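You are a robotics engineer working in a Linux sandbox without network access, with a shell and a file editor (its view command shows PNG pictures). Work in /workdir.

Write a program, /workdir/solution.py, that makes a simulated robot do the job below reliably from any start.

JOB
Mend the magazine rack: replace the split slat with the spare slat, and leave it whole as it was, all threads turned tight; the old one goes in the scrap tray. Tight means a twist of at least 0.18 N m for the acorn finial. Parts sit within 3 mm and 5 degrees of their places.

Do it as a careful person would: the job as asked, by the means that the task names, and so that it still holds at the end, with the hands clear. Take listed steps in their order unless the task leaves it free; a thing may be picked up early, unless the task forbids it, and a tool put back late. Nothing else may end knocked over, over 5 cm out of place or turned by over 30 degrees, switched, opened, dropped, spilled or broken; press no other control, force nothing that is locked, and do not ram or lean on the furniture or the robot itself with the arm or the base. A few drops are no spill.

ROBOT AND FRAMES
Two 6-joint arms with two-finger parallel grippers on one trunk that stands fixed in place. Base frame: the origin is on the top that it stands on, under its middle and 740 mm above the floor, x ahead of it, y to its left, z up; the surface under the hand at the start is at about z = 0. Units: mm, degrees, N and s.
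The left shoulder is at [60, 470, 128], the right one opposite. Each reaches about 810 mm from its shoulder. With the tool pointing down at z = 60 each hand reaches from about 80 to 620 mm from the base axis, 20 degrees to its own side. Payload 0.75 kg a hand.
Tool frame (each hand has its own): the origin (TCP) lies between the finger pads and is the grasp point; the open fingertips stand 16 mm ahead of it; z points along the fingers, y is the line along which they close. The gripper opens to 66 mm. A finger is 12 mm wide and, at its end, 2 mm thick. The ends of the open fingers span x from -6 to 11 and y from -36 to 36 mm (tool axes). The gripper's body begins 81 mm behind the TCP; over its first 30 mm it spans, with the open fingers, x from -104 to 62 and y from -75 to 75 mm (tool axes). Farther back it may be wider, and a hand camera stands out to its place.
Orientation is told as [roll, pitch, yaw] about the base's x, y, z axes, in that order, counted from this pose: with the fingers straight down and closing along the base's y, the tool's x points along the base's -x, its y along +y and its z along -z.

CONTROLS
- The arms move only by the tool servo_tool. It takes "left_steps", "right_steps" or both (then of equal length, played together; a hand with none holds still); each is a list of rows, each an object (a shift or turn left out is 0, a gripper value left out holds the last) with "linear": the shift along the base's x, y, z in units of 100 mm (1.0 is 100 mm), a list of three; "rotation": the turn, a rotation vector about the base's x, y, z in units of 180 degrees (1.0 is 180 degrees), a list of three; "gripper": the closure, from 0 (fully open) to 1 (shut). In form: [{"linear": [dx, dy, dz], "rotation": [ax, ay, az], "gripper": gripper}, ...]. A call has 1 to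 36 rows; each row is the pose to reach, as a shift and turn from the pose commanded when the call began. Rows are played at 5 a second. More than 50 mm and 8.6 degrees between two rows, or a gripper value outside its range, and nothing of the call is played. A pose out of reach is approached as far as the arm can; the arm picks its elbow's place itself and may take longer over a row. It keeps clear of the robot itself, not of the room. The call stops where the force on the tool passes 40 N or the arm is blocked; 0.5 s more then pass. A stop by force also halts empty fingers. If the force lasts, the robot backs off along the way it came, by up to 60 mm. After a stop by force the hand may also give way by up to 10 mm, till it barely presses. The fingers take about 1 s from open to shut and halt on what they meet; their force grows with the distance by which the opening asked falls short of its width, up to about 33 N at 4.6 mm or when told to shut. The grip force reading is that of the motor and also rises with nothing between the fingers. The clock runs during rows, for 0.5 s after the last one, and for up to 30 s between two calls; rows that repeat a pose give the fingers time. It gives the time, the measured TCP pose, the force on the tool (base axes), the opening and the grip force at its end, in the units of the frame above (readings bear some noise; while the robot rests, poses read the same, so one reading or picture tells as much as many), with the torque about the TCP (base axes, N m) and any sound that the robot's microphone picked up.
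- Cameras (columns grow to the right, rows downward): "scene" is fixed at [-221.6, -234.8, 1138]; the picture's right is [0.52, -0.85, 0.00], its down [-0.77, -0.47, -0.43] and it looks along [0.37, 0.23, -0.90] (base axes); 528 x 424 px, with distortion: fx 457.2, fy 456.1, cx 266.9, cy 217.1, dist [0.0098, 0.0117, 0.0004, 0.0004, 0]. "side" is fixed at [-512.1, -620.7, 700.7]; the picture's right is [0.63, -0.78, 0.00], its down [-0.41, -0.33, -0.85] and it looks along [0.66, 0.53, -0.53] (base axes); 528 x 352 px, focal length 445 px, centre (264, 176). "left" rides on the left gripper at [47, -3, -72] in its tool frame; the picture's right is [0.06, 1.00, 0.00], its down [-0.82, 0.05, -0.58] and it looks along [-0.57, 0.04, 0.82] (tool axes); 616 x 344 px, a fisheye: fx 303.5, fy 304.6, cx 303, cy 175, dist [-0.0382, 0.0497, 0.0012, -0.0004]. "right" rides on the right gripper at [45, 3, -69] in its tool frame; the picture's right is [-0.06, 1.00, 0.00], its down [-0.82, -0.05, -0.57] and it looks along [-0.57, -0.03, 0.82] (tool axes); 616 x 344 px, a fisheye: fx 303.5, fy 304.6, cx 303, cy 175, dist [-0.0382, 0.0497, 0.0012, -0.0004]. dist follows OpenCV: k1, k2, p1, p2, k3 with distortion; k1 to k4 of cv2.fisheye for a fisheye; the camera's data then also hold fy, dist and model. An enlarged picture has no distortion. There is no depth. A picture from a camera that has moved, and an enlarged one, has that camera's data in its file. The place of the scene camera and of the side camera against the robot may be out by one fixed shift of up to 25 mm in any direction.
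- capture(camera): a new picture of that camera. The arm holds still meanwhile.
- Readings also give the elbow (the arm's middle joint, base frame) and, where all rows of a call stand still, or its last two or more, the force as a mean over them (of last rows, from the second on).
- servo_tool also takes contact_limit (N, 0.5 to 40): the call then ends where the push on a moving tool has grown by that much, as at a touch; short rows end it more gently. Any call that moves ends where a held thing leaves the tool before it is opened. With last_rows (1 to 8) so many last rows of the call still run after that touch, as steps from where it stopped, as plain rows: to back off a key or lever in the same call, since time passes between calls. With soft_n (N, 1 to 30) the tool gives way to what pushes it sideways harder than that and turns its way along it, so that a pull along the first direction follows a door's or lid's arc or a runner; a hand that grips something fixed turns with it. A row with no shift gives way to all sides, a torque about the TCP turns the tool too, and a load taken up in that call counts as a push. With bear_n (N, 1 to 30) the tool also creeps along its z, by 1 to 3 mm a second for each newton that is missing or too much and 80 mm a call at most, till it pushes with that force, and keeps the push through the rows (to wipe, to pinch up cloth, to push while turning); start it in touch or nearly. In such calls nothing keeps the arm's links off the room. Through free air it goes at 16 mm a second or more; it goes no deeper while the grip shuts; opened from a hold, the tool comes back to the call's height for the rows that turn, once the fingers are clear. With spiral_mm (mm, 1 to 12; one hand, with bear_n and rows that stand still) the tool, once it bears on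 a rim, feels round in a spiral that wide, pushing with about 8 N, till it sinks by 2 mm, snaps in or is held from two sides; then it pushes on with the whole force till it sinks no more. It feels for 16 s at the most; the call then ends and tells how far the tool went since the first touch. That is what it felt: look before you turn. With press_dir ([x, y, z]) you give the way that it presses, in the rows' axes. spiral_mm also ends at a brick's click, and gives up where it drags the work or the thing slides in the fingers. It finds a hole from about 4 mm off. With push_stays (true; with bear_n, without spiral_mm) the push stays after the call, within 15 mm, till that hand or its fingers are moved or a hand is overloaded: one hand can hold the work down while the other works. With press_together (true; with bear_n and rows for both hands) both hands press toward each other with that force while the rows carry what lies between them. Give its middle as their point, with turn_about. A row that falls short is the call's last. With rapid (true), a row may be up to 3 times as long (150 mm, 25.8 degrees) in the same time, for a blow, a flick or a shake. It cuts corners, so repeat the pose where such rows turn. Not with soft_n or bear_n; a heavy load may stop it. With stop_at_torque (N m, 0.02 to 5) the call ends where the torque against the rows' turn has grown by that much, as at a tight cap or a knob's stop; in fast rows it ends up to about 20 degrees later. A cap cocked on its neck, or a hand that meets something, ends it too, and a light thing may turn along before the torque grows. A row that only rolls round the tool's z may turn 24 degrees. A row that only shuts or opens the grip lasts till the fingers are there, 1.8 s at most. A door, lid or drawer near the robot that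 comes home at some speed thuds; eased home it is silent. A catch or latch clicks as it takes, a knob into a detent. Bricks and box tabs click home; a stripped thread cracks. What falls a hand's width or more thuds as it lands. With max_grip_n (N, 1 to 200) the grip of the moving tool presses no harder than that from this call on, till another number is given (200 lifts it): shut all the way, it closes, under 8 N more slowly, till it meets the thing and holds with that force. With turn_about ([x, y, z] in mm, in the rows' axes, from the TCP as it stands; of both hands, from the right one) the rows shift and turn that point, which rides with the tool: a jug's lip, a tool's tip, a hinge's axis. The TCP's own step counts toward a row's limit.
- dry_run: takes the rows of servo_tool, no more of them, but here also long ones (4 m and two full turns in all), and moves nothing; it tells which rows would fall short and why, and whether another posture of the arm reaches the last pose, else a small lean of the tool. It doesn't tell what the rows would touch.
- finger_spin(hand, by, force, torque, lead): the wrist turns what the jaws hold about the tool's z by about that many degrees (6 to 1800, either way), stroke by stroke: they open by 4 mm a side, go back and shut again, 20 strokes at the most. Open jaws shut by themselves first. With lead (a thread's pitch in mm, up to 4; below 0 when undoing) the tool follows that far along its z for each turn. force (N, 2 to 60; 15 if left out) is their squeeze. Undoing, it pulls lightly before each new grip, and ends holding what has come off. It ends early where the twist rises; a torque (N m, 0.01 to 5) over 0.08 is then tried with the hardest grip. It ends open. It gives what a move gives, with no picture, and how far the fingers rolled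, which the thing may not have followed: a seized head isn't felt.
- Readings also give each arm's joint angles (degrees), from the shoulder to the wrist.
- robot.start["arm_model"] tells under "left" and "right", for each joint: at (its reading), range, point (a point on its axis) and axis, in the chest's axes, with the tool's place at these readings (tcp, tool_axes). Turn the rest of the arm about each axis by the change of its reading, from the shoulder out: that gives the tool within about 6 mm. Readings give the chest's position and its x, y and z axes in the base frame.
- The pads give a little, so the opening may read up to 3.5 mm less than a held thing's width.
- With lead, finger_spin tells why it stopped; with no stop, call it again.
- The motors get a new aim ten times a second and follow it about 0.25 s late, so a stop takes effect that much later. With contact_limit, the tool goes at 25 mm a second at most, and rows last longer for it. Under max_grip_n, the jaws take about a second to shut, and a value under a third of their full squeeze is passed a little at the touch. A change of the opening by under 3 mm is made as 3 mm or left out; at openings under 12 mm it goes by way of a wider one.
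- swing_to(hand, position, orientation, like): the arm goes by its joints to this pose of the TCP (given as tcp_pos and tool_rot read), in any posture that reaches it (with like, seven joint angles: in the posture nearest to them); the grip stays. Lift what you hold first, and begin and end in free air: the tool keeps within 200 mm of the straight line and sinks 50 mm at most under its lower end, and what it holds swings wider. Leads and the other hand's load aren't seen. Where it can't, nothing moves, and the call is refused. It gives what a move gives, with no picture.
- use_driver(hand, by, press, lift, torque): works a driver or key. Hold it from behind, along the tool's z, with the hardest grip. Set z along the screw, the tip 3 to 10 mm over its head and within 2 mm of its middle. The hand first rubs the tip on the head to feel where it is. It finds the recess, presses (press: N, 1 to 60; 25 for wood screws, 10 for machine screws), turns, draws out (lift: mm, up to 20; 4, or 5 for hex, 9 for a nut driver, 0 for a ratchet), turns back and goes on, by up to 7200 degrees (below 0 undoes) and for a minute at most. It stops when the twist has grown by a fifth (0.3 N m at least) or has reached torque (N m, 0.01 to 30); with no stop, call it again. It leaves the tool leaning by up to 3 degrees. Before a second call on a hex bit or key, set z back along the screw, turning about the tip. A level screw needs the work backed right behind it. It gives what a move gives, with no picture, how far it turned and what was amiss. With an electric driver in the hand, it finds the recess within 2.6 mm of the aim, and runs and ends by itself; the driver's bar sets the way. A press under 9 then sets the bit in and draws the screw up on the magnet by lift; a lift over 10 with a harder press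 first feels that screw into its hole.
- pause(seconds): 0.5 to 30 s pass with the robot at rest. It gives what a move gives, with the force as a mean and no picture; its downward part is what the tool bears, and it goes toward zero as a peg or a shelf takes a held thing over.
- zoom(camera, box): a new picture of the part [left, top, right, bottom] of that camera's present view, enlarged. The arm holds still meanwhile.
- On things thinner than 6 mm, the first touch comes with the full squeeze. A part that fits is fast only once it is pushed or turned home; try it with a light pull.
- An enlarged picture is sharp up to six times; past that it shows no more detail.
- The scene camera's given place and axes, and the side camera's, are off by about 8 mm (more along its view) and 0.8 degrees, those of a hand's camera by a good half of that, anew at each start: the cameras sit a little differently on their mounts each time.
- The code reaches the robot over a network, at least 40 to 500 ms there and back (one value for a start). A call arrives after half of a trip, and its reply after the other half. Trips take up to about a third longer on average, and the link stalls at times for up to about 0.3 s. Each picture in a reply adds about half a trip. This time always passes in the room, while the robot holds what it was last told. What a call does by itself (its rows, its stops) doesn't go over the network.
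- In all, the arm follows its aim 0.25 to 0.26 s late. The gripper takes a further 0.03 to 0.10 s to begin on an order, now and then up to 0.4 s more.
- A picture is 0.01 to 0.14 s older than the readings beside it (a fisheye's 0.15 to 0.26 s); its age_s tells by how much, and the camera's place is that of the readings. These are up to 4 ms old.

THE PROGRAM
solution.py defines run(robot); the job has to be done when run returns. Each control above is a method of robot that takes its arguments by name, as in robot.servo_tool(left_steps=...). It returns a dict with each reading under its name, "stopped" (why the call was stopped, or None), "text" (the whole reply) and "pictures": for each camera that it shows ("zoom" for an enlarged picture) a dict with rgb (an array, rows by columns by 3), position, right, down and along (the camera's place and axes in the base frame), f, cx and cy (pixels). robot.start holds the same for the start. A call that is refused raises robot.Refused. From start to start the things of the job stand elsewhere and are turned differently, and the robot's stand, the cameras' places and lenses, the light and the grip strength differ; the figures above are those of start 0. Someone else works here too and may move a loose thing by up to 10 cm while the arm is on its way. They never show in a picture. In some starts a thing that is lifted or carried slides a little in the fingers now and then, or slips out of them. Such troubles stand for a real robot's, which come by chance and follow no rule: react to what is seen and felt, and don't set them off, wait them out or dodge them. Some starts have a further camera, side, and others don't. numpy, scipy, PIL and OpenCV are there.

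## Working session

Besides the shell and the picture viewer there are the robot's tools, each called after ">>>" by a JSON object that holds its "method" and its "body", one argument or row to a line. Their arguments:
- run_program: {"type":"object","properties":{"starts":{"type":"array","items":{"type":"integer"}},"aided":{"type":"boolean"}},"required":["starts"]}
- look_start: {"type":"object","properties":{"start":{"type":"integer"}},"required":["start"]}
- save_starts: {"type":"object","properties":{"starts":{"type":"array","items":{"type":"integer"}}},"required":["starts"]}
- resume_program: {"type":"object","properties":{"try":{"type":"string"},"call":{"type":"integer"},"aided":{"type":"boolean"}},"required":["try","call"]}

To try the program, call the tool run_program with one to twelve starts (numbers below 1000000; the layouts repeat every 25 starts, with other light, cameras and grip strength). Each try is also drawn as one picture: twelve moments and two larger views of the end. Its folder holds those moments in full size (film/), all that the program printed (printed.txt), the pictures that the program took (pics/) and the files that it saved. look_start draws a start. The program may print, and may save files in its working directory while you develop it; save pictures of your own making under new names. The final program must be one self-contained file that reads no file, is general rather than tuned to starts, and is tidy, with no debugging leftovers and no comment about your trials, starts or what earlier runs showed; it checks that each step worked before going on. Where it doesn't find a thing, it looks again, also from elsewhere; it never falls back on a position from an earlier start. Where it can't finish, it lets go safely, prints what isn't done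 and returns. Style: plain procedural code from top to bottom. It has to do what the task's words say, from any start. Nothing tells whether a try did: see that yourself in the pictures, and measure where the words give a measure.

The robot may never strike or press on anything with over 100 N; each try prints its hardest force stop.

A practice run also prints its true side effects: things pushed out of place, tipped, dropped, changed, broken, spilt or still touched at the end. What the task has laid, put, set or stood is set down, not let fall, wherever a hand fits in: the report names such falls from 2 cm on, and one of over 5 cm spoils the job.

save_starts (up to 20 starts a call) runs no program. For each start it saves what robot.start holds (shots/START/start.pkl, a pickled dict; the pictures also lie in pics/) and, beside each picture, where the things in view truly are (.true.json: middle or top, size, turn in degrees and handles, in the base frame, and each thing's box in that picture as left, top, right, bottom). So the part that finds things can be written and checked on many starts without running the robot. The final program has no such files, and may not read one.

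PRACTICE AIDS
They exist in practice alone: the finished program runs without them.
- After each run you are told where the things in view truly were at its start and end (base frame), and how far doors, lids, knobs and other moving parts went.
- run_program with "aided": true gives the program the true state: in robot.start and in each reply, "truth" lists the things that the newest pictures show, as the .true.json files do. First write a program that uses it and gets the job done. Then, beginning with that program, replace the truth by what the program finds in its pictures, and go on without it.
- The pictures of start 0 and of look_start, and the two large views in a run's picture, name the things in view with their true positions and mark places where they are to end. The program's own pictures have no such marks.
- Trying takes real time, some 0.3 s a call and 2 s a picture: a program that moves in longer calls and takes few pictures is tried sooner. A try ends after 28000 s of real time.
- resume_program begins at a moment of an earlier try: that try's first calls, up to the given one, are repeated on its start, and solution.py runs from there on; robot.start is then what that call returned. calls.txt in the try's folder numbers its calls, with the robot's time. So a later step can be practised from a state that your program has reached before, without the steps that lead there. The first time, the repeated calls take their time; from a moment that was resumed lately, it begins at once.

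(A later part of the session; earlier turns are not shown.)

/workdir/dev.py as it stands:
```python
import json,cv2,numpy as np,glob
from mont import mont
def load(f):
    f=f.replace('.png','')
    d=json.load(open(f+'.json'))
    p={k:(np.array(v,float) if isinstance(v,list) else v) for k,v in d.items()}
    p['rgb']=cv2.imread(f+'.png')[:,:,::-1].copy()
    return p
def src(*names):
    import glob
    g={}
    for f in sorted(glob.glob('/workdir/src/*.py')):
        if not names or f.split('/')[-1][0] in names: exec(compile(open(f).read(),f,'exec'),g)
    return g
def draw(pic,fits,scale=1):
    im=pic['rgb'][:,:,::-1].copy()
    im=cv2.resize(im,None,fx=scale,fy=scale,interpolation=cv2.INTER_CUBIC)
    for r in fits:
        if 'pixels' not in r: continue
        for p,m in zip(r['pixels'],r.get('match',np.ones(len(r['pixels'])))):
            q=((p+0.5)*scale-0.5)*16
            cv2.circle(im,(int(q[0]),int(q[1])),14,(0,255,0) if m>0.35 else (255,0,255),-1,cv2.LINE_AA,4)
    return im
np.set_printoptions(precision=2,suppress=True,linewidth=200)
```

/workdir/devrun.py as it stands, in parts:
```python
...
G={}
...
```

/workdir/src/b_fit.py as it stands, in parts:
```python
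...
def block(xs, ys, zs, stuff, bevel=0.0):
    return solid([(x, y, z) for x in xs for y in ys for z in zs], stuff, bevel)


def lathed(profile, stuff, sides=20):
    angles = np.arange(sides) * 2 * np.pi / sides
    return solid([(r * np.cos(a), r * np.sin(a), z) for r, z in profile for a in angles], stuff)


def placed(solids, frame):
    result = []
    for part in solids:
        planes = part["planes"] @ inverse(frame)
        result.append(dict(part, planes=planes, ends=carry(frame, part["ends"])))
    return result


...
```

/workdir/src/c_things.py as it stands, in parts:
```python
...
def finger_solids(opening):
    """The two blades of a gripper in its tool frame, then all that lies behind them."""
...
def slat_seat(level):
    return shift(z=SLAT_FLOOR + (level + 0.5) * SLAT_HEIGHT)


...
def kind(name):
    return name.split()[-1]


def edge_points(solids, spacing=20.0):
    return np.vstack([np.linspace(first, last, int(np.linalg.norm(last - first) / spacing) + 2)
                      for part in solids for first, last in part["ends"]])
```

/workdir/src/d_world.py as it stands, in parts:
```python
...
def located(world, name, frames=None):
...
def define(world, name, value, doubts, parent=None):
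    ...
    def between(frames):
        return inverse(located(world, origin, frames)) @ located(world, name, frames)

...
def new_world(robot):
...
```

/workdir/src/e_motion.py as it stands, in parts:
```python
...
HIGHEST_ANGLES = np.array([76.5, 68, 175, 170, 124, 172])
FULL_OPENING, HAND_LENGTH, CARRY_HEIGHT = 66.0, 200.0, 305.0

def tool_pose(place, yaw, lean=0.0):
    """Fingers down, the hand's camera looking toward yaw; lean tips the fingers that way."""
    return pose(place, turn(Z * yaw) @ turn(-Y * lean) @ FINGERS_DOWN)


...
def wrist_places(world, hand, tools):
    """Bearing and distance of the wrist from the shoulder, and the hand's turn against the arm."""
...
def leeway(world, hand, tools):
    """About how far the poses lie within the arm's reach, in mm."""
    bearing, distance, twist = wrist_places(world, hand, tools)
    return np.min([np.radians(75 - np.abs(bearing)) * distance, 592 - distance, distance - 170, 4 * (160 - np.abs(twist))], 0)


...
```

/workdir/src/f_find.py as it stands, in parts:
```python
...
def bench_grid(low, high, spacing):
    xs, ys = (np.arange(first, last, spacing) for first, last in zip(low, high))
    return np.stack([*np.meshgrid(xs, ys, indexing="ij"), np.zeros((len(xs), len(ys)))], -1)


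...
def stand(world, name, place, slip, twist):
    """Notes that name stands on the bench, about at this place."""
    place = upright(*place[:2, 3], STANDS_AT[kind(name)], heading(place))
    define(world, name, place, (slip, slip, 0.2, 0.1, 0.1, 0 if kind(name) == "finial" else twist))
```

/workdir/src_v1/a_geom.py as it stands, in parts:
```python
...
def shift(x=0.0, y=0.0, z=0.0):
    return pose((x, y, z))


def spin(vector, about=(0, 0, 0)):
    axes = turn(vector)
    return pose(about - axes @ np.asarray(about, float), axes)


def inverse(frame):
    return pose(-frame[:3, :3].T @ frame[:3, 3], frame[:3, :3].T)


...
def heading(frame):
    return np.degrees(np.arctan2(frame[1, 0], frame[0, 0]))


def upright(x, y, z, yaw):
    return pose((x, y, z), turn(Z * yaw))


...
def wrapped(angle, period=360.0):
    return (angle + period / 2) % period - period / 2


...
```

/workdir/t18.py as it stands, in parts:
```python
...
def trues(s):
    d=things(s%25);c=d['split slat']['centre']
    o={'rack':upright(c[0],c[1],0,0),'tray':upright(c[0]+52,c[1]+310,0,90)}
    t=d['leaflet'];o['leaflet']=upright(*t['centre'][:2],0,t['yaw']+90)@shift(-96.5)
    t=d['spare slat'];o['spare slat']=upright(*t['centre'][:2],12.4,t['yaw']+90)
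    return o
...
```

```bash
cd /workdir && cat > src/g_room.py <<'E'


# ---------------------------------------------------------------- where there is room

FIXTURES = [lathed([(45, 0), (45, 400)], ROBOT, 8)] + [
    part for side in (-1, 1) for part in placed(
        [lathed([(105, 0), (105, 25)], ROBOT, 12), lathed([(75, 0), (75, 170)], ROBOT, 12)], shift(60, side * 470))]
WORK_AREA = np.array([[20.0, -480.0], [500.0, 460.0]])
LEAN, GRIP_SPARE = 15.0, 24.0
# The opening that the fingers read on each kind of thing, and the height of the grip over its origin.
WIDTH = {"slat": 10.8, "rail": 31.1, "finial": 26.2}
GRIP_HEIGHT = {"slat": 8.0, "rail": 10.5, "finial": 25.0}


def held_by(world, hand):
    return next((name for name in world["shapes"] if world["parent"][name] == hand), None)


def obstacles(world, *without):
    return FIXTURES + [placed([BULK[kind(name)]], located(world, name))[0] for name in world["shapes"]
                       if name not in without and world["parent"][name] is None]


def room(solids, frames, points):
    """How far the points, carried by each of the frames, stay from all of the solids."""
    points = (np.einsum("...ij,nj->...ni", frames[..., :3, :3], points) + frames[..., None, :3, 3]).astype(np.float32)
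    return np.min([(points @ planes[:, :3].T + planes[:, 3]).max(-1).min(-1)
                   for planes in (part["planes"].astype(np.float32) for part in solids)], 0)


def hand_points(opening):
    fingers = finger_solids(opening)[:6]
    return np.vstack([edge_points(HAND_BODY, 25), np.unique(edge_points(fingers, 30).round(), axis=0)])


def grip_on(name, hand, along=12.0):
    """The tool's pose in the frame of a part; on a bar the wrist leans toward the hand's own side."""
    if kind(name) == "finial":
        return tool_pose(Z * GRIP_HEIGHT["finial"], 90)
    return tool_pose((0, SIDE[hand] * along, GRIP_HEIGHT[kind(name)]), -90 * SIDE[hand], LEAN)


def ease(world, hand, name, tools, solids):
    """The least of the hand's room and the arm's leeway, at these poses and on the way down to them."""
    above = tools.copy()
    above[..., 2, 3] = CARRY_HEIGHT
    return np.min([room(solids, tools, hand_points(WIDTH[kind(name)] + GRIP_SPARE)),
                   10 + leeway(world, hand, tools), 10 + leeway(world, hand, above)], 0)


def choose_grip(world, hand, name):
    """How to take a part from the bench: its frame, turned by its symmetry, and the grip's place along it."""
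    yaws = range(0, 360, 30) if kind(name) == "finial" else (0, 180)
    alongs = (12,) if kind(name) == "finial" else (12, 0, -12, 22, -22, 45, -45, 70, -70, 95, -95)
    options = [(located(world, name) @ spin(Z * yaw), along) for along in alongs for yaw in yaws]
    tools = np.array([frame @ grip_on(name, hand, along) for frame, along in options])
    scores = np.minimum(ease(world, hand, name, tools, obstacles(world, name)), 18)
    scores -= [0.02 * abs(along - 12) + 4 * (abs(along) > 25) for _, along in options]
    scores -= 0.002 * np.abs(wrist_places(world, hand, tools)[2])
    if scores.max() < 0:
        raise RuntimeError(f"there is no room to take the {name} with the {hand} hand")
    return options[scores.argmax()]


def parking_place(world, hand, name, keep_free=()):
    """A free place on the bench where the hand can set its part down and take it again."""
    solids = obstacles(world) + list(keep_free)
    grid = bench_grid(*WORK_AREA, 12.0).reshape(-1, 3) + Z * STANDS_AT[kind(name)]
    frames = np.array([upright(*point, yaw) for yaw in range(0, 360, 90) for point in grid])
    grips = (inverse(world["frames"][name]), grip_on(name, hand))
    frames = frames[np.min([leeway(world, hand, frames @ grip) for grip in grips], 0) > 10]
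    points = edge_points([BULK[kind(name)]], 25)
    limits = [block((-1e3, 1e3), (-1e3, 1e3), (-1e3, 1e3), ROBOT)]
    corners = np.einsum("fij,nj->fni", frames[:, :2, :3], points) + frames[:, None, :2, 3]
    frames = frames[np.all((corners > WORK_AREA[0] - 15) & (corners < WORK_AREA[1]), axis=(1, 2))]
    gaps = room(solids, frames, points)
    frames, gaps = frames[gaps > 20], gaps[gaps > 20]
    if len(frames) == 0:
        raise RuntimeError(f"there is no room to set the {name} down")
    scores = np.min([np.minimum(gaps, 38) - 16] + [ease(world, hand, name, frames @ grip, solids) for grip in grips], 0)
    tools = frames @ grips[0]
    scores -= 0.01 * np.linalg.norm(tools[:, :3, 3] - (380, SIDE[hand] * 320, 0), axis=1)
    scores -= 0.03 * np.abs(wrapped(np.degrees(np.arctan2(frames[:, 1, 0], frames[:, 0, 0]))))
    return frames[scores.argmax()]


def tray_place(world, hand, name):
    frames = np.array([located(world, "tray") @ upright(x, 0, TRAY_FLOOR + STANDS_AT["slat"], yaw)
                       for yaw in (0, 180) for x in (0, 8, -8, 16, -16, 24, -24)])
    scores = np.minimum(ease(world, hand, name, frames @ inverse(world["frames"][name]), obstacles(world, "tray")), 25)
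    return frames[scores.argmax()]


def viewpoint(hand):
    """From where, in the rack's frame, this hand watches the other one's work."""
    return tool_pose((60, SIDE[hand] * 215, 250), -115 * SIDE[hand], LEAN)


def rack_grip(hand):
    return tool_pose((DEPTH, SIDE[hand] * 12, RAIL_TOP - 3), -90 * SIDE[hand], LEAN)


def working_leeway(world, racks):
    """How well both arms reach the side of the rack that comes apart."""
    return np.min([leeway(world, hand, racks @ tool) for hand in HANDS for tool in (
        slat_seat(2) @ grip_on("slat", hand, -22), shift(z=CARRY_HEIGHT) @ grip_on("slat", hand), viewpoint(hand),
        tool_pose((0, SIDE[hand] * POST_Y, CARRY_HEIGHT), 0))], 0)


def plan_slide(world, goals, *without):
    """The best way to slide the rack to one of the goals: its worth, the hand, and the stops on the way."""
    first, solids = located(world, "rack"), obstacles(world, "rack", *without)
    points = edge_points([block((-14, DEPTH + 14), (-150, 150), (0, 182), WALNUT)], 40)
    plans = []
    for goal in goals:
        for corner in (between(first, goal, 0.5), upright(first[0, 3], goal[1, 3], 0, heading(goal)),
                       upright(goal[0, 3], first[1, 3], 0, heading(first))):
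            way = np.array([between(*leg, share) for leg in ((first, corner), (corner, goal)) for share in (0.3, 0.6, 1)])
            length = np.linalg.norm(np.diff([first[:3, 3], corner[:3, 3], goal[:3, 3]], axis=0), axis=1).sum()
            gap = min(room(solids, way, points).min(), 35) - 0.02 * length
            for hand in HANDS:
                reach_left = min(leeway(world, hand, np.array([first, corner, goal]) @ rack_grip(hand)).min(), 15)
                plans.append((gap + 3 * (reach_left - 15), hand, [corner, goal]))
    return max(plans, key=lambda plan: plan[0])


def working_places(world):
    racks = np.array([upright(*point, 0) for point in bench_grid((170, -100), (231, 101), 6.0).reshape(-1, 3)])
    reach_left = working_leeway(world, racks)
    return racks[reach_left >= min(18, reach_left.max())]
E
cat > t22.py <<'E'
import pickle,sys,time,os
import devrun; from devrun import G; from t18 import trues
globals().update({k:v for k,v in G.items() if not k.startswith('__')})
ims=[]
def drawbox(im,solid_,c):
    P=lambda p:np.column_stack([165-p[:,1]/3.6,190-p[:,0]/3.6])
    h=cv2.convexHull((P(solid_['ends'].reshape(-1,3))*16).astype(np.int32)); cv2.polylines(im,[h],True,c,1,cv2.LINE_AA,4)
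for s in map(int,sys.argv[1:]):
    class R: start=pickle.load(open(f'/workdir/shots/{s}/start.pkl','rb'))
    T=trues(s);w=new_world(R);t0=time.time()
    for n in T: stand(w,n,T[n],1,1); w['shapes'][n]=SHAPES[kind(n)]
    im=np.full((220,330,3),255,np.uint8)
    for o in obstacles(w): drawbox(im,o,(170,170,170))
    def park(h,n,along=12,keep=()):
        w['shapes'][n]=SHAPES[kind(n)];define(w,n,inverse(grip_on(n,h,along)),np.ones(6),h)
        f=parking_place(w,h,n,keep); stand(w,n,f,1,1); return f
    goals=working_places(w);txt=''
    sc,h,stops=plan_slide(w,goals)
    if sc<10:
        txt+=' blocked %.0f'%sc
        sc,h,stops=plan_slide(w,goals,'spare slat'); f,al=choose_grip(w,'right','spare slat')
        park('right','spare slat',al,[placed([BULK['rack']],x)[0] for x in stops]); sc,h,stops=plan_slide(w,goals)
    stand(w,'rack',stops[-1],1,1)
    for hh,n in (('left','left finial'),('right','right finial'),('left','top rail'),('left','5 slat'),('left','4 slat'),('left','3 slat')): park(hh,n)
    define(w,'x slat',inverse(grip_on('slat','left')),np.ones(6),'left'); f=tray_place(w,'left','x slat'); drawbox(im,placed([BULK['slat']],f)[0],(0,0,255))
    te=ease(w,'left','x slat',f@grip_on('slat','left'),obstacles(w,'tray'))
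    f,al=choose_grip(w,'right','spare slat'); e=ease(w,'right','spare slat',f@grip_on('slat','right',al),obstacles(w,'spare slat'))
    if abs(al)>25: f=park('right','spare slat',al); txt+=' restaged %.0f'%ease(w,'right','spare slat',f@grip_on('slat','right'),obstacles(w,'spare slat'))
    es=[]
    for hh,n in (('left','left finial'),('right','right finial'),('left','top rail'),('left','5 slat'),('left','4 slat'),('left','3 slat')):
        f,a=choose_grip(w,hh,n); es.append(int(ease(w,hh,n,f@grip_on(n,hh,a),obstacles(w,n))))
    for o in obstacles(w): drawbox(im,o,(0,0,0))
    cv2.putText(im,str(s),(5,20),0,0.6,(0,0,0),1);ims.append(im)
    print(s,'%.0f'%sc,h,stops[0][:2,3],stops[1][:2,3],'tray %.0f'%te,'spare',al,'%.0f'%e,txt,es,'%.0fs'%(time.time()-t0),flush=True)
while len(ims)%5: ims.append(ims[0]*0)
cv2.imwrite('v/t22.png',np.vstack([np.hstack(ims[i:i+5]) for i in range(0,len(ims),5)]))
E
python3 t22.py $(seq 0 24)
```

```text
0 32 left [139. -24.] [200.   2.] tray 26 spare 12 32  [19, 20, 7, 17, 14, 17] 3s
1 12 left [78.  2.] [200.   2.] tray 26 spare 12 14  [19, 18, 7, 17, 14, 17] 3s
2 30 left [139. -24.] [200.   2.] tray 26 spare 12 51  [19, 25, 7, 17, 14, 17] 3s
3 28 left [139. -24.] [200.   2.] tray 26 spare 12 27  [19, 25, 7, 17, 14, 17] 3sTraceback (most recent call last):
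  File "/workdir/t22.py", line 21, in <module>
    sc,h,stops=plan_slide(w,goals,'spare slat'); f,al=choose_grip(w,'right','spare slat')
                                                      ~~~~~~~~~~~^^^^^^^^^^^^^^^^^^^^^^^^
  File "/workdir/src/g_room.py", line 61, in choose_grip
    raise RuntimeError(f"there is no room to take the {name} with the {hand} hand")
RuntimeError: there is no room to take the spare slat with the right hand
```

View /workdir/v/t22.png

```text
The path /workdir/v/t22.png does not exist. Please provide a valid path.
```

```bash
cd /workdir && python3 - <<'E'
s=open('src/g_room.py').read()
a=s.index('def plan_slide'); b=s.index('def working_places')
s=s[:a]+'''def plan_slide(world, goals, *without):
    """The best way to slide the rack to one of the goals: the room that it leaves, the hand, and its stops."""
    first, solids = located(world, "rack"), obstacles(world, "rack", *without)
    points = edge_points([block((-14, DEPTH + 14), (-150, 150), (0, 182), WALNUT)], 40)
    plans = []
    for goal in goals:
        for corner in (between(first, goal, 0.5), upright(first[0, 3], goal[1, 3], 0, heading(goal)),
                       upright(goal[0, 3], first[1, 3], 0, heading(first))):
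            way = np.array([between(*leg, share) for leg in ((first, corner), (corner, goal)) for share in (0.3, 0.6, 1)])
            length = np.linalg.norm(np.diff([first[:3, 3], corner[:3, 3], goal[:3, 3]], axis=0), axis=1).sum()
            gap = room(solids, way, points).min()
            for hand in HANDS:
                reach_left = leeway(world, hand, np.array([first, corner, goal]) @ rack_grip(hand)).min()
                worth = min(gap, 35) - 0.02 * length + 0.3 * min(reach_left, 15) - 100 * (reach_left < 0)
                plans.append((worth, gap, hand, [corner, goal], reach_left))
    return max(plans, key=lambda plan: plan[0])[1:]


'''+s[b:]
s=s.replace("    limits = [block((-1e3, 1e3), (-1e3, 1e3), (-1e3, 1e3), ROBOT)]\n","")
open('src/g_room.py','w').write(s)
s=open('t22.py').read()
s=s.replace("sc,h,stops=","sc,h,stops,rl=").replace("if sc<10","if sc<12").replace("print(s,'%.0f'%sc","print(s,'%.0f %.0f'%(sc,rl)")
open('t22.py','w').write(s)
E
python3 t22.py $(seq 0 24)
```

```text
0 36 22 left [139. -24.] [200.   2.] tray 26 spare 12 32  [19, 20, 7, 17, 14, 17] 4s
1 15 22 left [78.  2.] [200.   2.] tray 26 spare 12 14  [19, 18, 7, 17, 14, 17] 4s
2 33 22 left [139. -24.] [200.   2.] tray 26 spare 12 51  [19, 25, 7, 17, 14, 17] 4s
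3 30 22 left [139. -24.] [200.   2.] tray 26 spare 12 27  [19, 25, 7, 17, 14, 17] 3sTraceback (most recent call last):
  File "/workdir/t22.py", line 21, in <module>
    sc,h,stops,rl=plan_slide(w,goals,'spare slat'); f,al=choose_grip(w,'right','spare slat')
                                                         ~~~~~~~~~~~^^^^^^^^^^^^^^^^^^^^^^^^
  File "/workdir/src/g_room.py", line 61, in choose_grip
    raise RuntimeError(f"there is no room to take the {name} with the {hand} hand")
RuntimeError: there is no room to take the spare slat with the right hand
```

```bash
cd /workdir && cat > t23.py <<'E'
import pickle,sys,time,os
import devrun; from devrun import G; from t18 import trues
globals().update({k:v for k,v in G.items() if not k.startswith('__')})
class R: start=pickle.load(open(f'/workdir/shots/0/start.pkl','rb'))
w=new_world(R)
for x in (185,195,205,215,225):
    print(x,[int(working_leeway(w,upright(x,y,0,0)[None])[0]) for y in range(-60,61,10)])
for y in (-30,30):
  r=upright(205,y,0,0)
  for hand in HANDS:
    print(y,hand,[np.array(wrist_places(w,hand,r@tool))[:2].round() for tool in (
        slat_seat(2) @ grip_on("slat", hand, -22), shift(z=CARRY_HEIGHT) @ grip_on("slat", hand), viewpoint(hand),
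        tool_pose((0, SIDE[hand] * POST_Y, CARRY_HEIGHT), 0),rack_grip(hand))])
E
python3 t23.py
```

```text
185 [-21, -13, -6, -1, 1, 4, 7, 4, 1, -1, -6, -13, -21]
195 [-23, -15, -8, 0, 6, 13, 17, 13, 6, 0, -8, -15, -23]
205 [-25, -18, -10, -3, 4, 11, 18, 11, 4, -3, -10, -18, -25]
215 [-28, -20, -13, -5, 1, 8, 15, 8, 1, -5, -13, -20, -28]
225 [-30, -23, -15, -8, -1, 5, 12, 5, -1, -8, -15, -23, -30]
-30 left [array([-73., 524.]), array([-72., 595.]), array([-46., 456.]), array([-68., 544.]), array([-58., 581.])]
-30 right [array([ 71., 471.]), array([ 69., 553.]), array([ 38., 427.]), array([ 65., 506.]), array([ 54., 538.])]
30 left [array([-71., 471.]), array([-69., 553.]), array([-38., 427.]), array([-65., 506.]), array([-54., 538.])]
30 right [array([ 73., 524.]), array([ 72., 595.]), array([ 46., 456.]), array([ 68., 544.]), array([ 58., 581.])]
```

```bash
cd /workdir && sed -i 's/66.0, 200.0, 305.0/66.0, 200.0, 290.0/; s/592 - distance/596 - distance/' src/e_motion.py && python3 - <<'E'
s=open('src/g_room.py').read()
s=s.replace("    for goal in goals:\n","    for goal, merit in goals:\n").replace("worth = min(gap, 35)","worth = merit + min(gap, 35)")
a=s.index('def working_places')
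s=s[:a]+'''def working_places(world):
    """Places for the rack where both arms reach the side that comes apart, each with its merit."""
    racks = np.array([upright(*point, 0) for point in bench_grid((170, -100), (231, 101), 5.0).reshape(-1, 3)])
    return [(rack, 0.5 * min(left, 20)) for rack, left in zip(racks, working_leeway(world, racks)) if left > 3]
'''
open('src/g_room.py','w').write(s)
E
python3 t22.py $(seq 0 24)
```

```text
0 37 22 left [139. -30.] [200. -10.] tray 38 spare 12 32  [21, 20, 7, 17, 14, 14] 4s
1 25 22 left [139.  -12.5] [200.  25.] tray 27 spare 12 14  [18, 18, 5, 17, 14, 5] 4s
2 36 22 left [136.5 -25. ] [195.   0.] tray 28 spare 12 51  [21, 25, 7, 17, 14, 18] 4s
3 34 22 left [136.5 -25. ] [195.   0.] tray 28 spare 12 27  [21, 25, 7, 17, 14, 18] 4s
4 35 67 right [136.5 -67.5] [195. -35.] tray 29 spare 45 23  restaged 28 [15, 19, 10, 48, 18, 16] 5s
5 26 66 right [159. -65.] [190. -30.] tray 32 spare 12 28  [15, 20, 7, 48, 7, 16] 4s
6 37 22 left [139. -30.] [200. -10.] tray 38 spare 12 22  [21, 22, 7, 17, 14, 14] 4s
7 34 30 left [156.5 -27.5] [185.  -5.] tray 33 spare 12 27  [18, 22, 7, 9, 17, 9] 4s
8 47 30 left [164. -30.] [200. -10.] tray 38 spare 12 19  [16, 25, 7, 9, 18, 9] 5s
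9 35 67 right [128. -35.] [195. -35.] tray 29 spare 12 28  blocked 8 [15, 45, 7, 48, 7, 16] 6s
10 15 57 right [156.5 -57.5] [185. -15.] tray 17 spare 45 24  restaged 41 [15, 20, 7, 48, 7, 16] 5s
11 35 67 right [161.5 -67.5] [195. -35.] tray 29 spare 22 16  [15, 22, 7, 48, 7, 16] 5s
12 29 63 right [136.5 -65. ] [195. -30.] tray 32 spare 95 22  restaged 26 [15, 32, 10, 48, 18, 16] 5s
13 35 67 right [161.5 -67.5] [195. -35.] tray 29 spare 12 24  [15, 20, 7, 48, 7, 16] 5s
14 37 22 left [139. -30.] [200. -10.] tray 38 spare 12 39  [21, 20, 7, 17, 14, 14] 5s
15 35 67 right [161.5 -67.5] [195. -35.] tray 29 spare 12 32  [15, 25, 7, 48, 7, 16] 5s
16 35 22 left [139.  -22.5] [200.   5.] tray 31 spare 95 9  restaged 11 [21, 20, 7, 17, 14, 14] 5sTraceback (most recent call last):
  File "/workdir/t22.py", line 21, in <module>
    sc,h,stops,rl=plan_slide(w,goals,'spare slat'); f,al=choose_grip(w,'right','spare slat')
                                                         ~~~~~~~~~~~^^^^^^^^^^^^^^^^^^^^^^^^
  File "/workdir/src/g_room.py", line 61, in choose_grip
    raise RuntimeError(f"there is no room to take the {name} with the {hand} hand")
RuntimeError: there is no room to take the spare slat with the right hand
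```

View /workdir/v/t22.png

```text
The path /workdir/v/t22.png does not exist. Please provide a valid path.
```

```bash
cd /workdir && python3 - <<'E'
s=open('src/g_room.py').read()
a=s.index('def working_leeway')
s=s[:a]+'''def working_leeway(world, racks):
    """How well both arms reach the side of the rack that comes apart."""
    return np.min([leeway(world, hand, racks @ tool) for hand in HANDS for tool in (
        slat_seat(2) @ grip_on("slat", hand, 0), shift(z=CARRY_HEIGHT) @ grip_on("slat", hand), viewpoint(hand),
        tool_pose((0, SIDE[hand] * POST_Y, CARRY_HEIGHT), 0))], 0)


def working_places(world, *without):
    """The best places for the rack to be worked on, each with its merit."""
    grid = bench_grid((170, -100), (231, 101), 4.0).reshape(-1, 3)
    racks = np.array([upright(*point, yaw) for point in grid for yaw in range(-20, 21, 5)])
    reach_left = working_leeway(world, racks)
    racks, reach_left = racks[reach_left > 2], reach_left[reach_left > 2]
    merits = 0.6 * np.minimum(reach_left, 20) - 0.3 * np.degrees(np.abs(racks[:, 1, 0]))
    gaps = room(obstacles(world, "rack", *without), racks, RACK_FOOT)
    return [(racks[k], merits[k]) for k in np.argsort(-merits - np.minimum(gaps, 30))[:40]]


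def plan_slide(world, goals, *without):
    """The best way to slide the rack to one of the goals: the room that it leaves, the hand, and its stops."""
    first, solids = located(world, "rack"), obstacles(world, "rack", *without)
    plans = []
    for goal, merit in goals:
        for corner in (between(first, goal, 0.5), upright(first[0, 3], goal[1, 3], 0, heading(goal)),
                       upright(goal[0, 3], first[1, 3], 0, heading(first))):
            way = np.array([between(*leg, share) for leg in ((first, corner), (corner, goal)) for share in (0.3, 0.6, 1)])
            length = np.linalg.norm(np.diff([first[:3, 3], corner[:3, 3], goal[:3, 3]], axis=0), axis=1).sum()
            gap = room(solids, way, RACK_FOOT).min()
            for hand in HANDS:
                reach_left = leeway(world, hand, np.array([first, corner, goal]) @ rack_grip(hand)).min()
                worth = merit + min(gap, 30) - 0.02 * length + 0.3 * min(reach_left, 15) - 100 * (reach_left < 0)
                plans.append((worth, gap, hand, [corner, goal], reach_left))
    return max(plans, key=lambda plan: plan[0])[1:]
'''
s=s.replace("LEAN, GRIP_SPARE","RACK_FOOT = edge_points([block((-14, DEPTH + 14), (-150, 150), (0, 30), WALNUT)], 10)\nLEAN, GRIP_SPARE")
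open('src/g_room.py','w').write(s)
s=open('t22.py').read()
s=s.replace("if sc<12:","if plan_slide(w,working_places(w,'spare slat'),'spare slat')[0]>sc+6 and sc<15:").replace("plan_slide(w,goals,'spare slat')","plan_slide(w,working_places(w,'spare slat'),'spare slat')").replace("rl=plan_slide(w,goals)\n    stand","rl=plan_slide(w,working_places(w))\n    stand").replace("stops[1][:2,3],","stops[1][:2,3],'yaw %.0f lee %.0f'%(heading(stops[1]),working_leeway(w,stops[1])),")
open('t22.py','w').write(s)
E
python3 t22.py $(seq 0 24)
```

```text
0 34 22 left [136. -23.] [194.   4.] yaw 0 lee 22 tray 32 spare 12 32  [21, 20, 7, 17, 14, 18] 6s
1 22 22 left [138. -15.] [198.  20.] yaw 0 lee 19 tray 32 spare 12 14  [18, 18, 5, 17, 14, 5] 6s
2 34 22 left [136. -29.] [194.  -8.] yaw 0 lee 21 tray 36 spare 12 49  [19, 25, 7, 17, 16, 14] 5s
3 34 22 left [136. -29.] [194.  -8.] yaw 0 lee 21 tray 36 spare 12 27  [19, 25, 7, 17, 16, 14] 5s
4 32 65 right [136. -66.] [194. -32.] yaw 0 lee 11 tray 26 spare 45 23  restaged 28 [15, 19, 10, 48, 18, 16] 6s
5 31 77 right [159. -66.] [190. -32.] yaw -5 lee 11 tray 33 spare 12 28  [15, 20, 7, 48, 7, 16] 5s
6 34 22 left [136. -29.] [194.  -8.] yaw 0 lee 21 tray 36 spare 12 22  [19, 22, 7, 17, 16, 14] 5s
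7 30 20 left [161. -33.] [194. -16.] yaw -5 lee 22 tray 42 spare 12 27  [16, 22, 9, 9, 17, 9] 5s
8 46 28 left [163. -33.] [198. -16.] yaw 0 lee 22 tray 44 spare 12 28  [16, 25, 7, 9, 18, 9] 5s
9 28 62 right [161. -64.] [194. -28.] yaw 0 lee 14 tray 30 spare 12 28  blocked 7 [15, 45, 7, 48, 7, 16] 7s
10 32 91 right [155. -66.] [182. -32.] yaw -10 lee 10 tray 31 spare 45 24  restaged 40 [15, 20, 7, 48, 7, 16] 5s
11 32 65 right [161. -66.] [194. -32.] yaw 0 lee 11 tray 26 spare 22 16  [15, 22, 7, 48, 7, 16] 5s
12 28 62 right [136. -64.] [194. -28.] yaw 0 lee 14 tray 30 spare 95 22  restaged 28 [15, 32, 9, 48, 17, 16] 5s
13 32 65 right [161. -66.] [194. -32.] yaw 0 lee 11 tray 26 spare 12 24  [15, 20, 7, 48, 7, 16] 5s
14 34 22 left [136. -29.] [194.  -8.] yaw 0 lee 21 tray 36 spare 12 39  [19, 20, 7, 17, 16, 14] 5s
15 32 65 right [161. -66.] [194. -32.] yaw 0 lee 11 tray 26 spare 12 32  [15, 25, 7, 48, 7, 16] 5s
16 33 22 left [136. -29.] [194.  -8.] yaw 0 lee 21 tray 36 spare 95 9  restaged 11 [19, 20, 7, 17, 16, 14] 5s
17 0 20 left [136. -33.] [194. -16.] yaw -5 lee 22 tray 40 spare 22 18  [19, 27, 9, 17, 17, 14] 5s
18 34 22 left [136. -29.] [194.  -8.] yaw 0 lee 21 tray 36 spare 12 35  [19, 19, 7, 17, 16, 14] 5s
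19 66 28 left [163. -33.] [198. -16.] yaw 0 lee 22 tray 44 spare 12 37  [16, 22, 7, 9, 18, 9] 5s
20 32 65 right [161. -66.] [194. -32.] yaw 0 lee 11 tray 26 spare 12 25  [15, 21, 7, 48, 7, 16] 6s
21 12 22 left [78. 16.] [198.  16.] yaw 10 lee 19 tray 32 spare 22 2  [18, 19, 5, 17, 5, 14] 5s
22 32 65 right [161. -66.] [194. -32.] yaw 0 lee 11 tray 26 spare 12 41  [15, 19, 7, 48, 7, 16] 5s
23 28 62 right [161. -64.] [194. -28.] yaw 0 lee 14 tray 30 spare 12 33  [15, 19, 7, 48, 7, 16] 5s
24 65 28 left [163. -33.] [198. -16.] yaw 0 lee 22 tray 44 spare 12 46  [16, 19, 7, 9, 18, 9] 5s
```

View /workdir/v/t22.png

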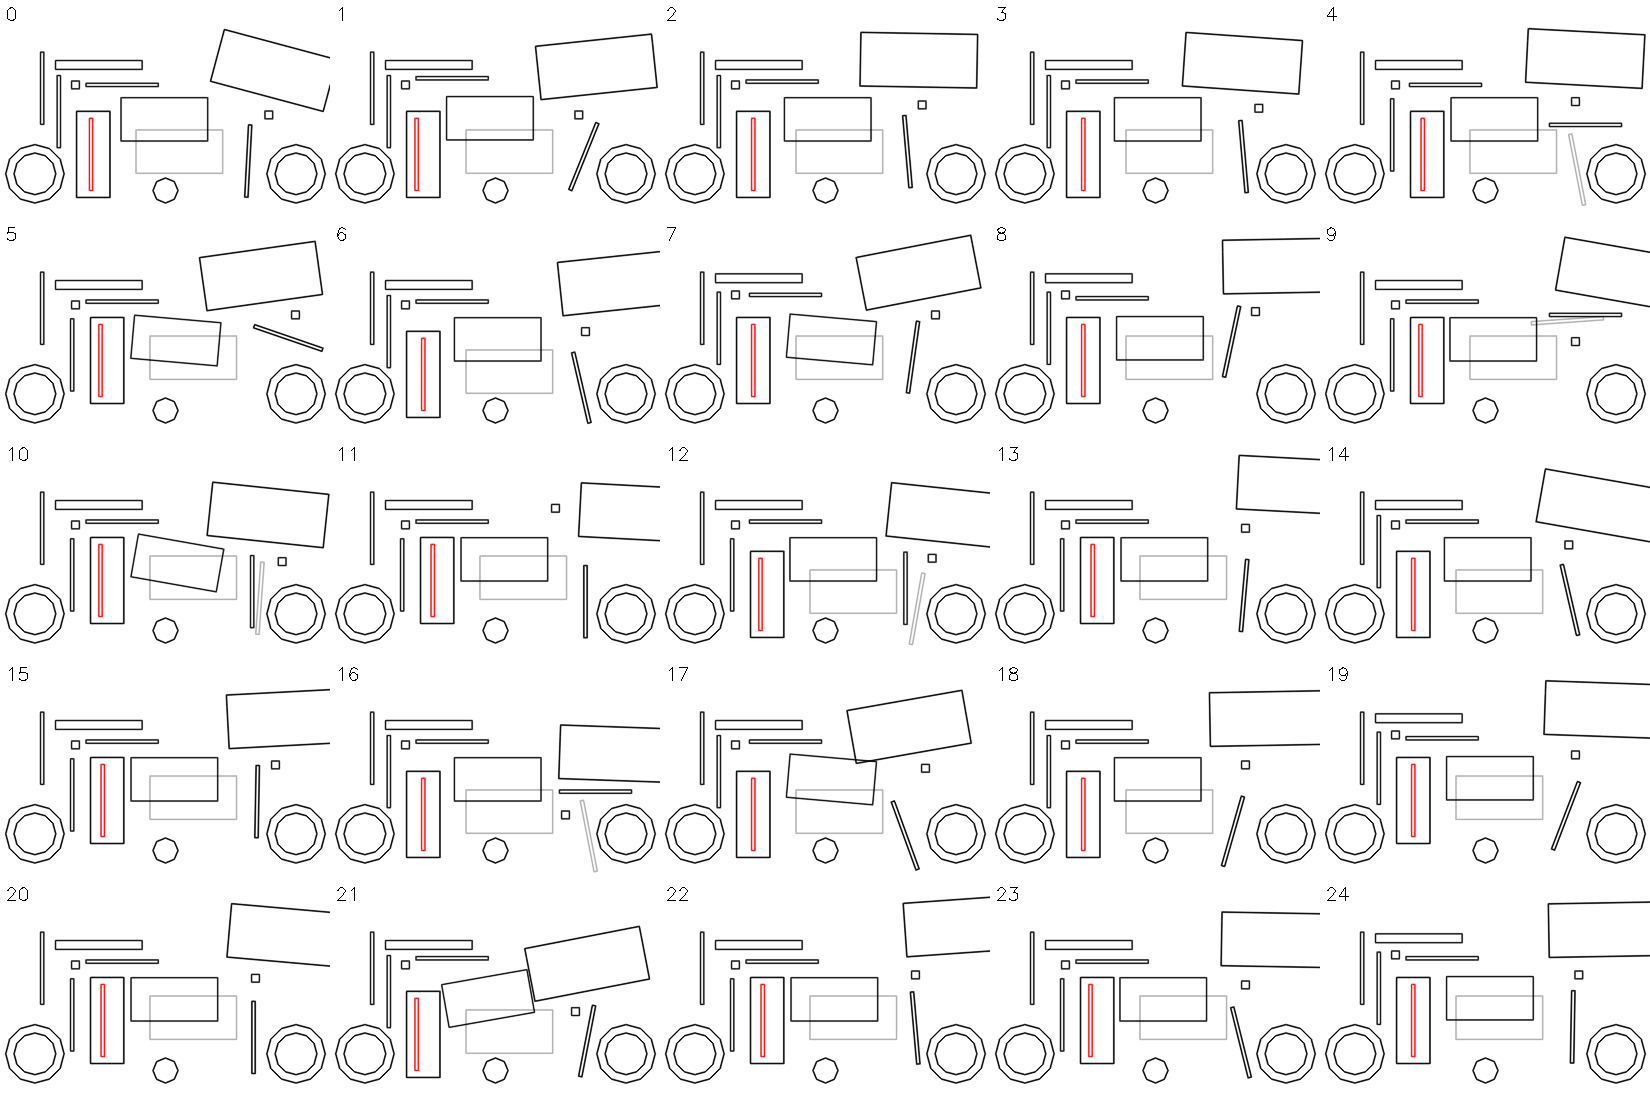

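```bash
cd /workdir && cat runs/010_start0/solution.py | head -60; head -30 runs/010_start0/log.txt | cut -c1-190; cat runs/013_start0/solution.py | sed -n 1,45p
```

```text
import sys; sys.path.insert(0,'/workdir')
import devrun; globals().update({k:v for k,v in devrun.G.items() if not k.startswith('__')})
def look(w,h,names=('rack',)):
    p=snap(w,h); sight_fingers(w,p,h)
    for n in names: sight(w,p,n)
def run(robot):
    w=new_world(robot)
    c=truth(robot.start,'top rail')[0]['centre']
    define(w,'rack',upright(c[0],c[1],0,0),ON_BENCH*2.0); w['shapes']['rack']=rack_solids()
    for h in HANDS:
        sight_fingers(w,viewed(w,h,robot.start['pictures'][h]),h)
        regain_command(w,h)
    R=located(w,'rack')
    pts=carry(R,[(x,y,z) for x in(-16,140) for y in(-156,156) for z in (0,250)])
    sight(w,snap(w,'scene',pts),'rack')
    for h in HANDS:
        s=SIDE[h]
        for p,yaw,lean in (((170,300,330),-110,15),((210,200,320),-130,5),((110,170,320),-90,15),((130,260,330),-80,0)):
            reach(w,h,R@tool_pose((p[0],s*p[1],p[2]),s*yaw,lean),within=5); look(w,h)
        log(h,w['frames'][h+' joints'],offset(np.eye(4),w['frames'][h+' base']),offset(np.eye(4),w['frames'][h+' tool']),doubt_of(w,'rack',h))
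    h='right'
    grasp=lambda R,up: R@tool_pose((DEPTH,-10,207+up),90,15)
    R=located(w,'rack')
    reach(w,h,grasp(R,100),grasp(R,45)); look(w,h); R=located(w,'rack')
    reach(w,h,grasp(R,0)); log('grip',set_grip(w,h,0))
    hang(w,'rack',h); rel=w['frames']['rack']
    goal=upright(180,c[1]+65,0,0)
    move(w,h,goal@inverse(rel),step=12,free=False,hold=2)
    hang(w,'rack',None); R=located(w,'rack'); log('rack',R[:3,3],turn_of(R))
    force_onto(w,'rack',upright(R[0,3],R[1,3],0,heading(R)),ON_BENCH,ON_BENCH*(4,4,0,0,0,2))
    set_grip(w,h,66)
    move(w,h,shift(z=60)@located(w,h)); look(w,h)
    R=located(w,'rack'); log('rack',R[:3,3],turn_of(R))
    for h in ('right','left'):
        s=SIDE[h]
        reach(w,h,R@tool_pose((20,s*200,320),-90*s,0),within=5); look(w,h); R=located(w,'rack')
        reach(w,h,R@tool_pose((0,s*136,280),-90*s,0)); look(w,h); R=located(w,'rack'); log('rack',R[:3,3],turn_of(R))
        reach(w,h,R@tool_pose((0,s*136,238),-90*s,0),within=1)
        snap(w,h)
    save(w,'a')
    for h in ('right','left'):
        for k in range(3):
            r=take_reading(w,robot.finger_spin(hand=h,by=-720,force=25,lead=-1.25)); lose_command(w,h)
            log(r['text'][:r['text'].find('clock')], r['text'][r['text'].find('chest axes'):]); log(offset(R@tool_pose((0,SIDE[h]*136,238),-90*SIDE[h],0),located(w,h)),r[h+'_opening'],r['clock'])
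            snap(w,h); snap(w,'side',carry(R,[(0,SIDE[h]*136,z) for z in(190,280)]),20)
            if r[h+'_opening']<30 and r[h+'_grip_force']>5: break
    save(w,'b')
  see 001 left camera f303 left share 0.67 n 127 step [-2.48  1.34  1.25  0.08  0.15 -0.59] sur 1.4 sd [0.13 0.12 0.34 0.23 0.3  0.2 ] REJECTED
  see 002 right camera f303 right share 0.83 n 169 step [-9.2  -1.37 11.16 -0.32  0.44 -0.4 ] sur 2.8 sd [0.11 0.1  0.27 0.19 0.24 0.19] 
  see 003 scene camera f1053 rack share 0.68 n 425 step [16.03 -1.51 -7.29  0.25 -0.03 -0.85] sur 1.4 sd [0.34 0.36 0.86 0.12 0.07 0.07] 
mv 8 l [248. 250. 330.] err [-0.4  0.5 -2. ] [0.1 0.3 0. ] dq [-0.1 -0.1  0.5  0.1 -0.1 -0.1] F [-4.6, 4.7, -6.4] o 66.1  
  see 004 left camera f303 left share 0.72 n 137 step [-2.54  1.52  1.23  0.    0.08 -0.52] sur 1.2 sd [0.1  0.1  0.28 0.22 0.28 0.19] REJECTED
  see 005 left camera f303 rack share 0.46 n 212 step [10.93 -7.17 -4.06  0.43 -0.42  2.33] sur 1.1 sd [0.48 0.79 0.68 0.16 0.16 0.11] 
mv 10 l [288. 150. 320.] err [-0.  -0.3 -2.8] [0.4 0.2 0. ] dq [ 0.1  0.2  0.3 -0.1 -0.1  0.1] F [-7.6, 9.2, -9.7] o 66.1  
  see 006 left camera f303 left share 0.80 n 150 step [-1.06  1.95 -0.05  0.02  0.01 -0.47] sur 1.1 sd [0.09 0.1  0.26 0.21 0.26 0.19] 
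  see 007 left camera f303 rack share 0.55 n 234 step [-0.12  0.95 -1.08  0.17 -0.08  0.  ] sur 1.0 sd [0.4  0.53 0.54 0.12 0.11 0.09] 
mv 13 l [188. 120. 320.] err [-0.1  1.5  2.6] [-0.4 -0.4  0.1] dq [ 0.  -0.5  0.1 -0.2 -0.1  0. ] F [4.1, -9.7, 8.5] o 66.1  
  see 008 left camera f303 left share 0.69 n 130 step [ 0.08 -0.16 -0.11  0.04  0.09 -0.08] sur 0.8 sd [0.09 0.09 0.22 0.16 0.21 0.16] REJECTED
  see 009 left camera f303 rack share 0.49 n 228 step [-0.2  -0.37 -0.78  0.12 -0.02  0.02] sur 1.0 sd [0.4  0.44 0.36 0.1  0.13 0.07] 
mv 15 l [208. 210. 330.] err [-1.3  1.2  3. ] [-0.4 -0.2  0.2] dq [ 0.1 -0.5 -0.1  0.   0.1  0.3] F [4.6, -8.7, 5.9] o 66.1  
  see 010 left camera f303 left share 0.66 n 124 step [ 0.06 -0.13 -0.04  0.05  0.11  0.  ] sur 0.7 sd [0.09 0.09 0.23 0.16 0.2  0.15] REJECTED
  see 011 left camera f303 rack share 0.55 n 171 step [ 0.5   0.13 -0.28  0.04 -0.05  0.01] sur 0.4 sd [0.41 0.46 0.47 0.1  0.13 0.09] 
left [-0.02 -0.23  0.08  0.49  0.38 -1.33] [ 2.78  0.16 -0.46 -0.1   0.34  0.  ] [ 0.3   0.55 -0.06  0.04 -0.05  0.01] [0.58 0.54 0.68 0.21 0.23 0.21]
mv 20 r [ 248. -350.  330.] err [-4.4 -2.2  4.3] [ 0.4 -1.1  0.1] dq [-0.2 -1.3  0.1  0.   0.1 -0.3] F [5.3, 2.6, 4.5] o 66.1  
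mv 21 r [ 248. -350.  330.] err [-0.  -0.8 -0.6] [-0.1  0.1 -0.3] dq [-0.1 -0.1  0.2 -0.1 -0.   0.1] F [-3.0, -0.8, -1.8] o 66.1  
  see 012 right camera f303 right share 0.74 n 137 step [-0.05  0.02  0.   -0.03  0.    0.01] sur 0.3 sd [0.1  0.09 0.25 0.15 0.2  0.16] 
  see 013 right camera f303 rack share 0.48 n 218 step [ 39.57  -7.58 -29.74  -3.95  -1.87  -5.13] sur 2.8 sd [0.51 0.82 0.58 0.15 0.16 0.12] 
mv 24 r [ 288. -250.  320.] err [ 0.1 -0.7 -3.4] [-0.3  0.3  0. ] dq [-0.1  0.1  0.6 -0.  -0.2 -0.2] F [-5.6, -5.1, -7.7] o 66.1  
  see 014 right camera f303 right share 0.79 n 146 step [-0.13 -0.09  0.17  0.03 -0.06  0.01] sur 0.7 sd [0.09 0.08 0.23 0.13 0.17 0.14] 
  see 015 right camera f303 rack share 0.54 n 220 step [-1.8   5.32  0.15  0.38 -0.2   0.03] sur 2.6 sd [0.44 0.59 0.52 0.12 0.12 0.1 ] 
mv 27 r [ 188. -220.  320.] err [-1.  -3.9  4.2] [ 1.  -0.7 -0.2] dq [-0.2 -1.3  0.4 -0.1 -0.3 -0. ] F [3.6, 5.0, 5.8] o 66.1  
mv 28 r [ 188. -220.  320.] err [-1.7 -1.1 -1.2] [-0.3  0.2 -0.3] dq [ 0.3 -0.2  0.3 -0.1  0.2  0.5] F [-1.3, -5.7, -5.7] o 66.1  
  see 016 right camera f303 right share 0.83 n 153 step [-0.02 -0.04  0.02 -0.07  0.07 -0.03] sur 0.7 sd [0.09 0.08 0.21 0.12 0.15 0.13] 
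  see 017 right camera f303 rack share 0.49 n 230 step [ 0.61  0.09 -0.99 -0.03 -0.   -0.01] sur 1.0 sd [0.4  0.44 0.34 0.09 0.12 0.07] 
mv 30 r [ 208. -310.  330.] err [-3.5 -1.9  2.2] [ 0.4 -0.5  0.3] dq [ 0.5 -0.9  0.2 -0.1  0.1  0.1] F [0.4, 1.6, -4.6] o 66.1  
  see 018 right camera f303 right share 0.77 n 142 step [ 0.02  0.   -0.05 -0.02  0.01 -0.02] sur 0.2 sd [0.09 0.07 0.21 0.11 0.14 0.12] 
  see 019 right camera f303 rack share 0.48 n 136 step [ 0.74  0.11 -0.41 -0.02 -0.09  0.01] sur 0.7 sd [0.46 0.47 0.5  0.1  0.13 0.09] 
import sys; sys.path.insert(0,'/workdir')
import devrun; globals().update({k:v for k,v in devrun.G.items() if not k.startswith('__')})
def look(w,h,names=('rack',)):
    p=snap(w,h); sight_fingers(w,p,h)
    for n in names: sight(w,p,n)
def run(robot):
    w=restore(robot,'/workdir/runs/012_start0/b.pkl')
    R=located(w,'rack'); w['shapes']['rack']=rack_solids(finials=())
    for h in ('right','left'):
        s=SIDE[h]
        if h=='left':
            reach(w,h,R@tool_pose((0,s*136,290),-90*s,0)); look(w,h); R=located(w,'rack')
            reach(w,h,R@tool_pose((0,s*136,237),-90*s,0),within=1)
            for k in range(8):
                set_grip(w,h,44);roll(w,h,-150-wrist_angle(w,h)); set_grip(w,h,0); roll(w,h,300)
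            set_grip(w,h,44)
        roll(w,h,-wrist_angle(w,h))
        reach(w,h,R@tool_pose((0,s*136,242),-90*s,0),within=1)
        log('grip',set_grip(w,h,0)); snap(w,h)
        reach(w,h,R@tool_pose((0,s*136,275),-90*s,0),step=5)
        snap(w,h); snap(w,'side',carry(R,[(0,s*136,z) for z in(205,280)]),10)
        spot=(225,-215) if h=='right' else (330,380)
        reach(w,h,tool_pose((spot[0],spot[1],290),-70*s),tool_pose((spot[0],spot[1],40),-70*s),within=2)
        move(w,h,tool_pose((spot[0],spot[1],20),-70*s),step=4,free=False)
        set_grip(w,h,50); reach(w,h,tool_pose((spot[0],spot[1],70),-70*s),within=5); look(w,h,())
        reach(w,h,tool_pose((spot[0],spot[1],300),-70*s),within=5); set_grip(w,h,66)
        reach(w,h,R@tool_pose((0,s*170,270),-90*s,10),within=5); look(w,h); R=located(w,'rack')
        snap(w,h,carry(R,[(x,s*136+y,212) for x in (-20,20) for y in(-20,20)]))
        reach(w,h,R@tool_pose((0,s*250,300),-90*s,10),within=5)
    h='left'
    reach(w,h,R@tool_pose((0,0,250),-90,10)); look(w,h); R=located(w,'rack')
    reach(w,h,R@tool_pose((0,0,214),-90,10),within=1)
    log('grip',set_grip(w,h,0)); snap(w,h)
    save(w,'c')
    move(w,h,R@tool_pose((0,0,260),-90,10),step=5,free=False)
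    snap(w,h); snap(w,'side',carry(R,[(0,-136,z) for z in(180,270)]),10)
    w['shapes']['rack']=rack_solids(finials=(),rail=False)
    reach(w,h,R@tool_pose((0,0,330),-90,10),within=5)
    snap(w,'side',carry(R,[(0,-136,z) for z in(180,340)]),10);snap(w,'side',carry(R,[(0,136,z) for z in(180,340)]),10)
    spot=(420,170)
    reach(w,h,tool_pose((420,120,330),-90,10),tool_pose((420,120,35),-90,10),within=2)
    move(w,h,tool_pose((420,120,14),-90,10),step=4,free=False)
    set_grip(w,h,66); reach(w,h,tool_pose((420,120,100),-90,10),within=5); look(w,h,())
    reach(w,h,tool_pose((420,120,300),-90,10),within=5)
    for h in HANDS:
```

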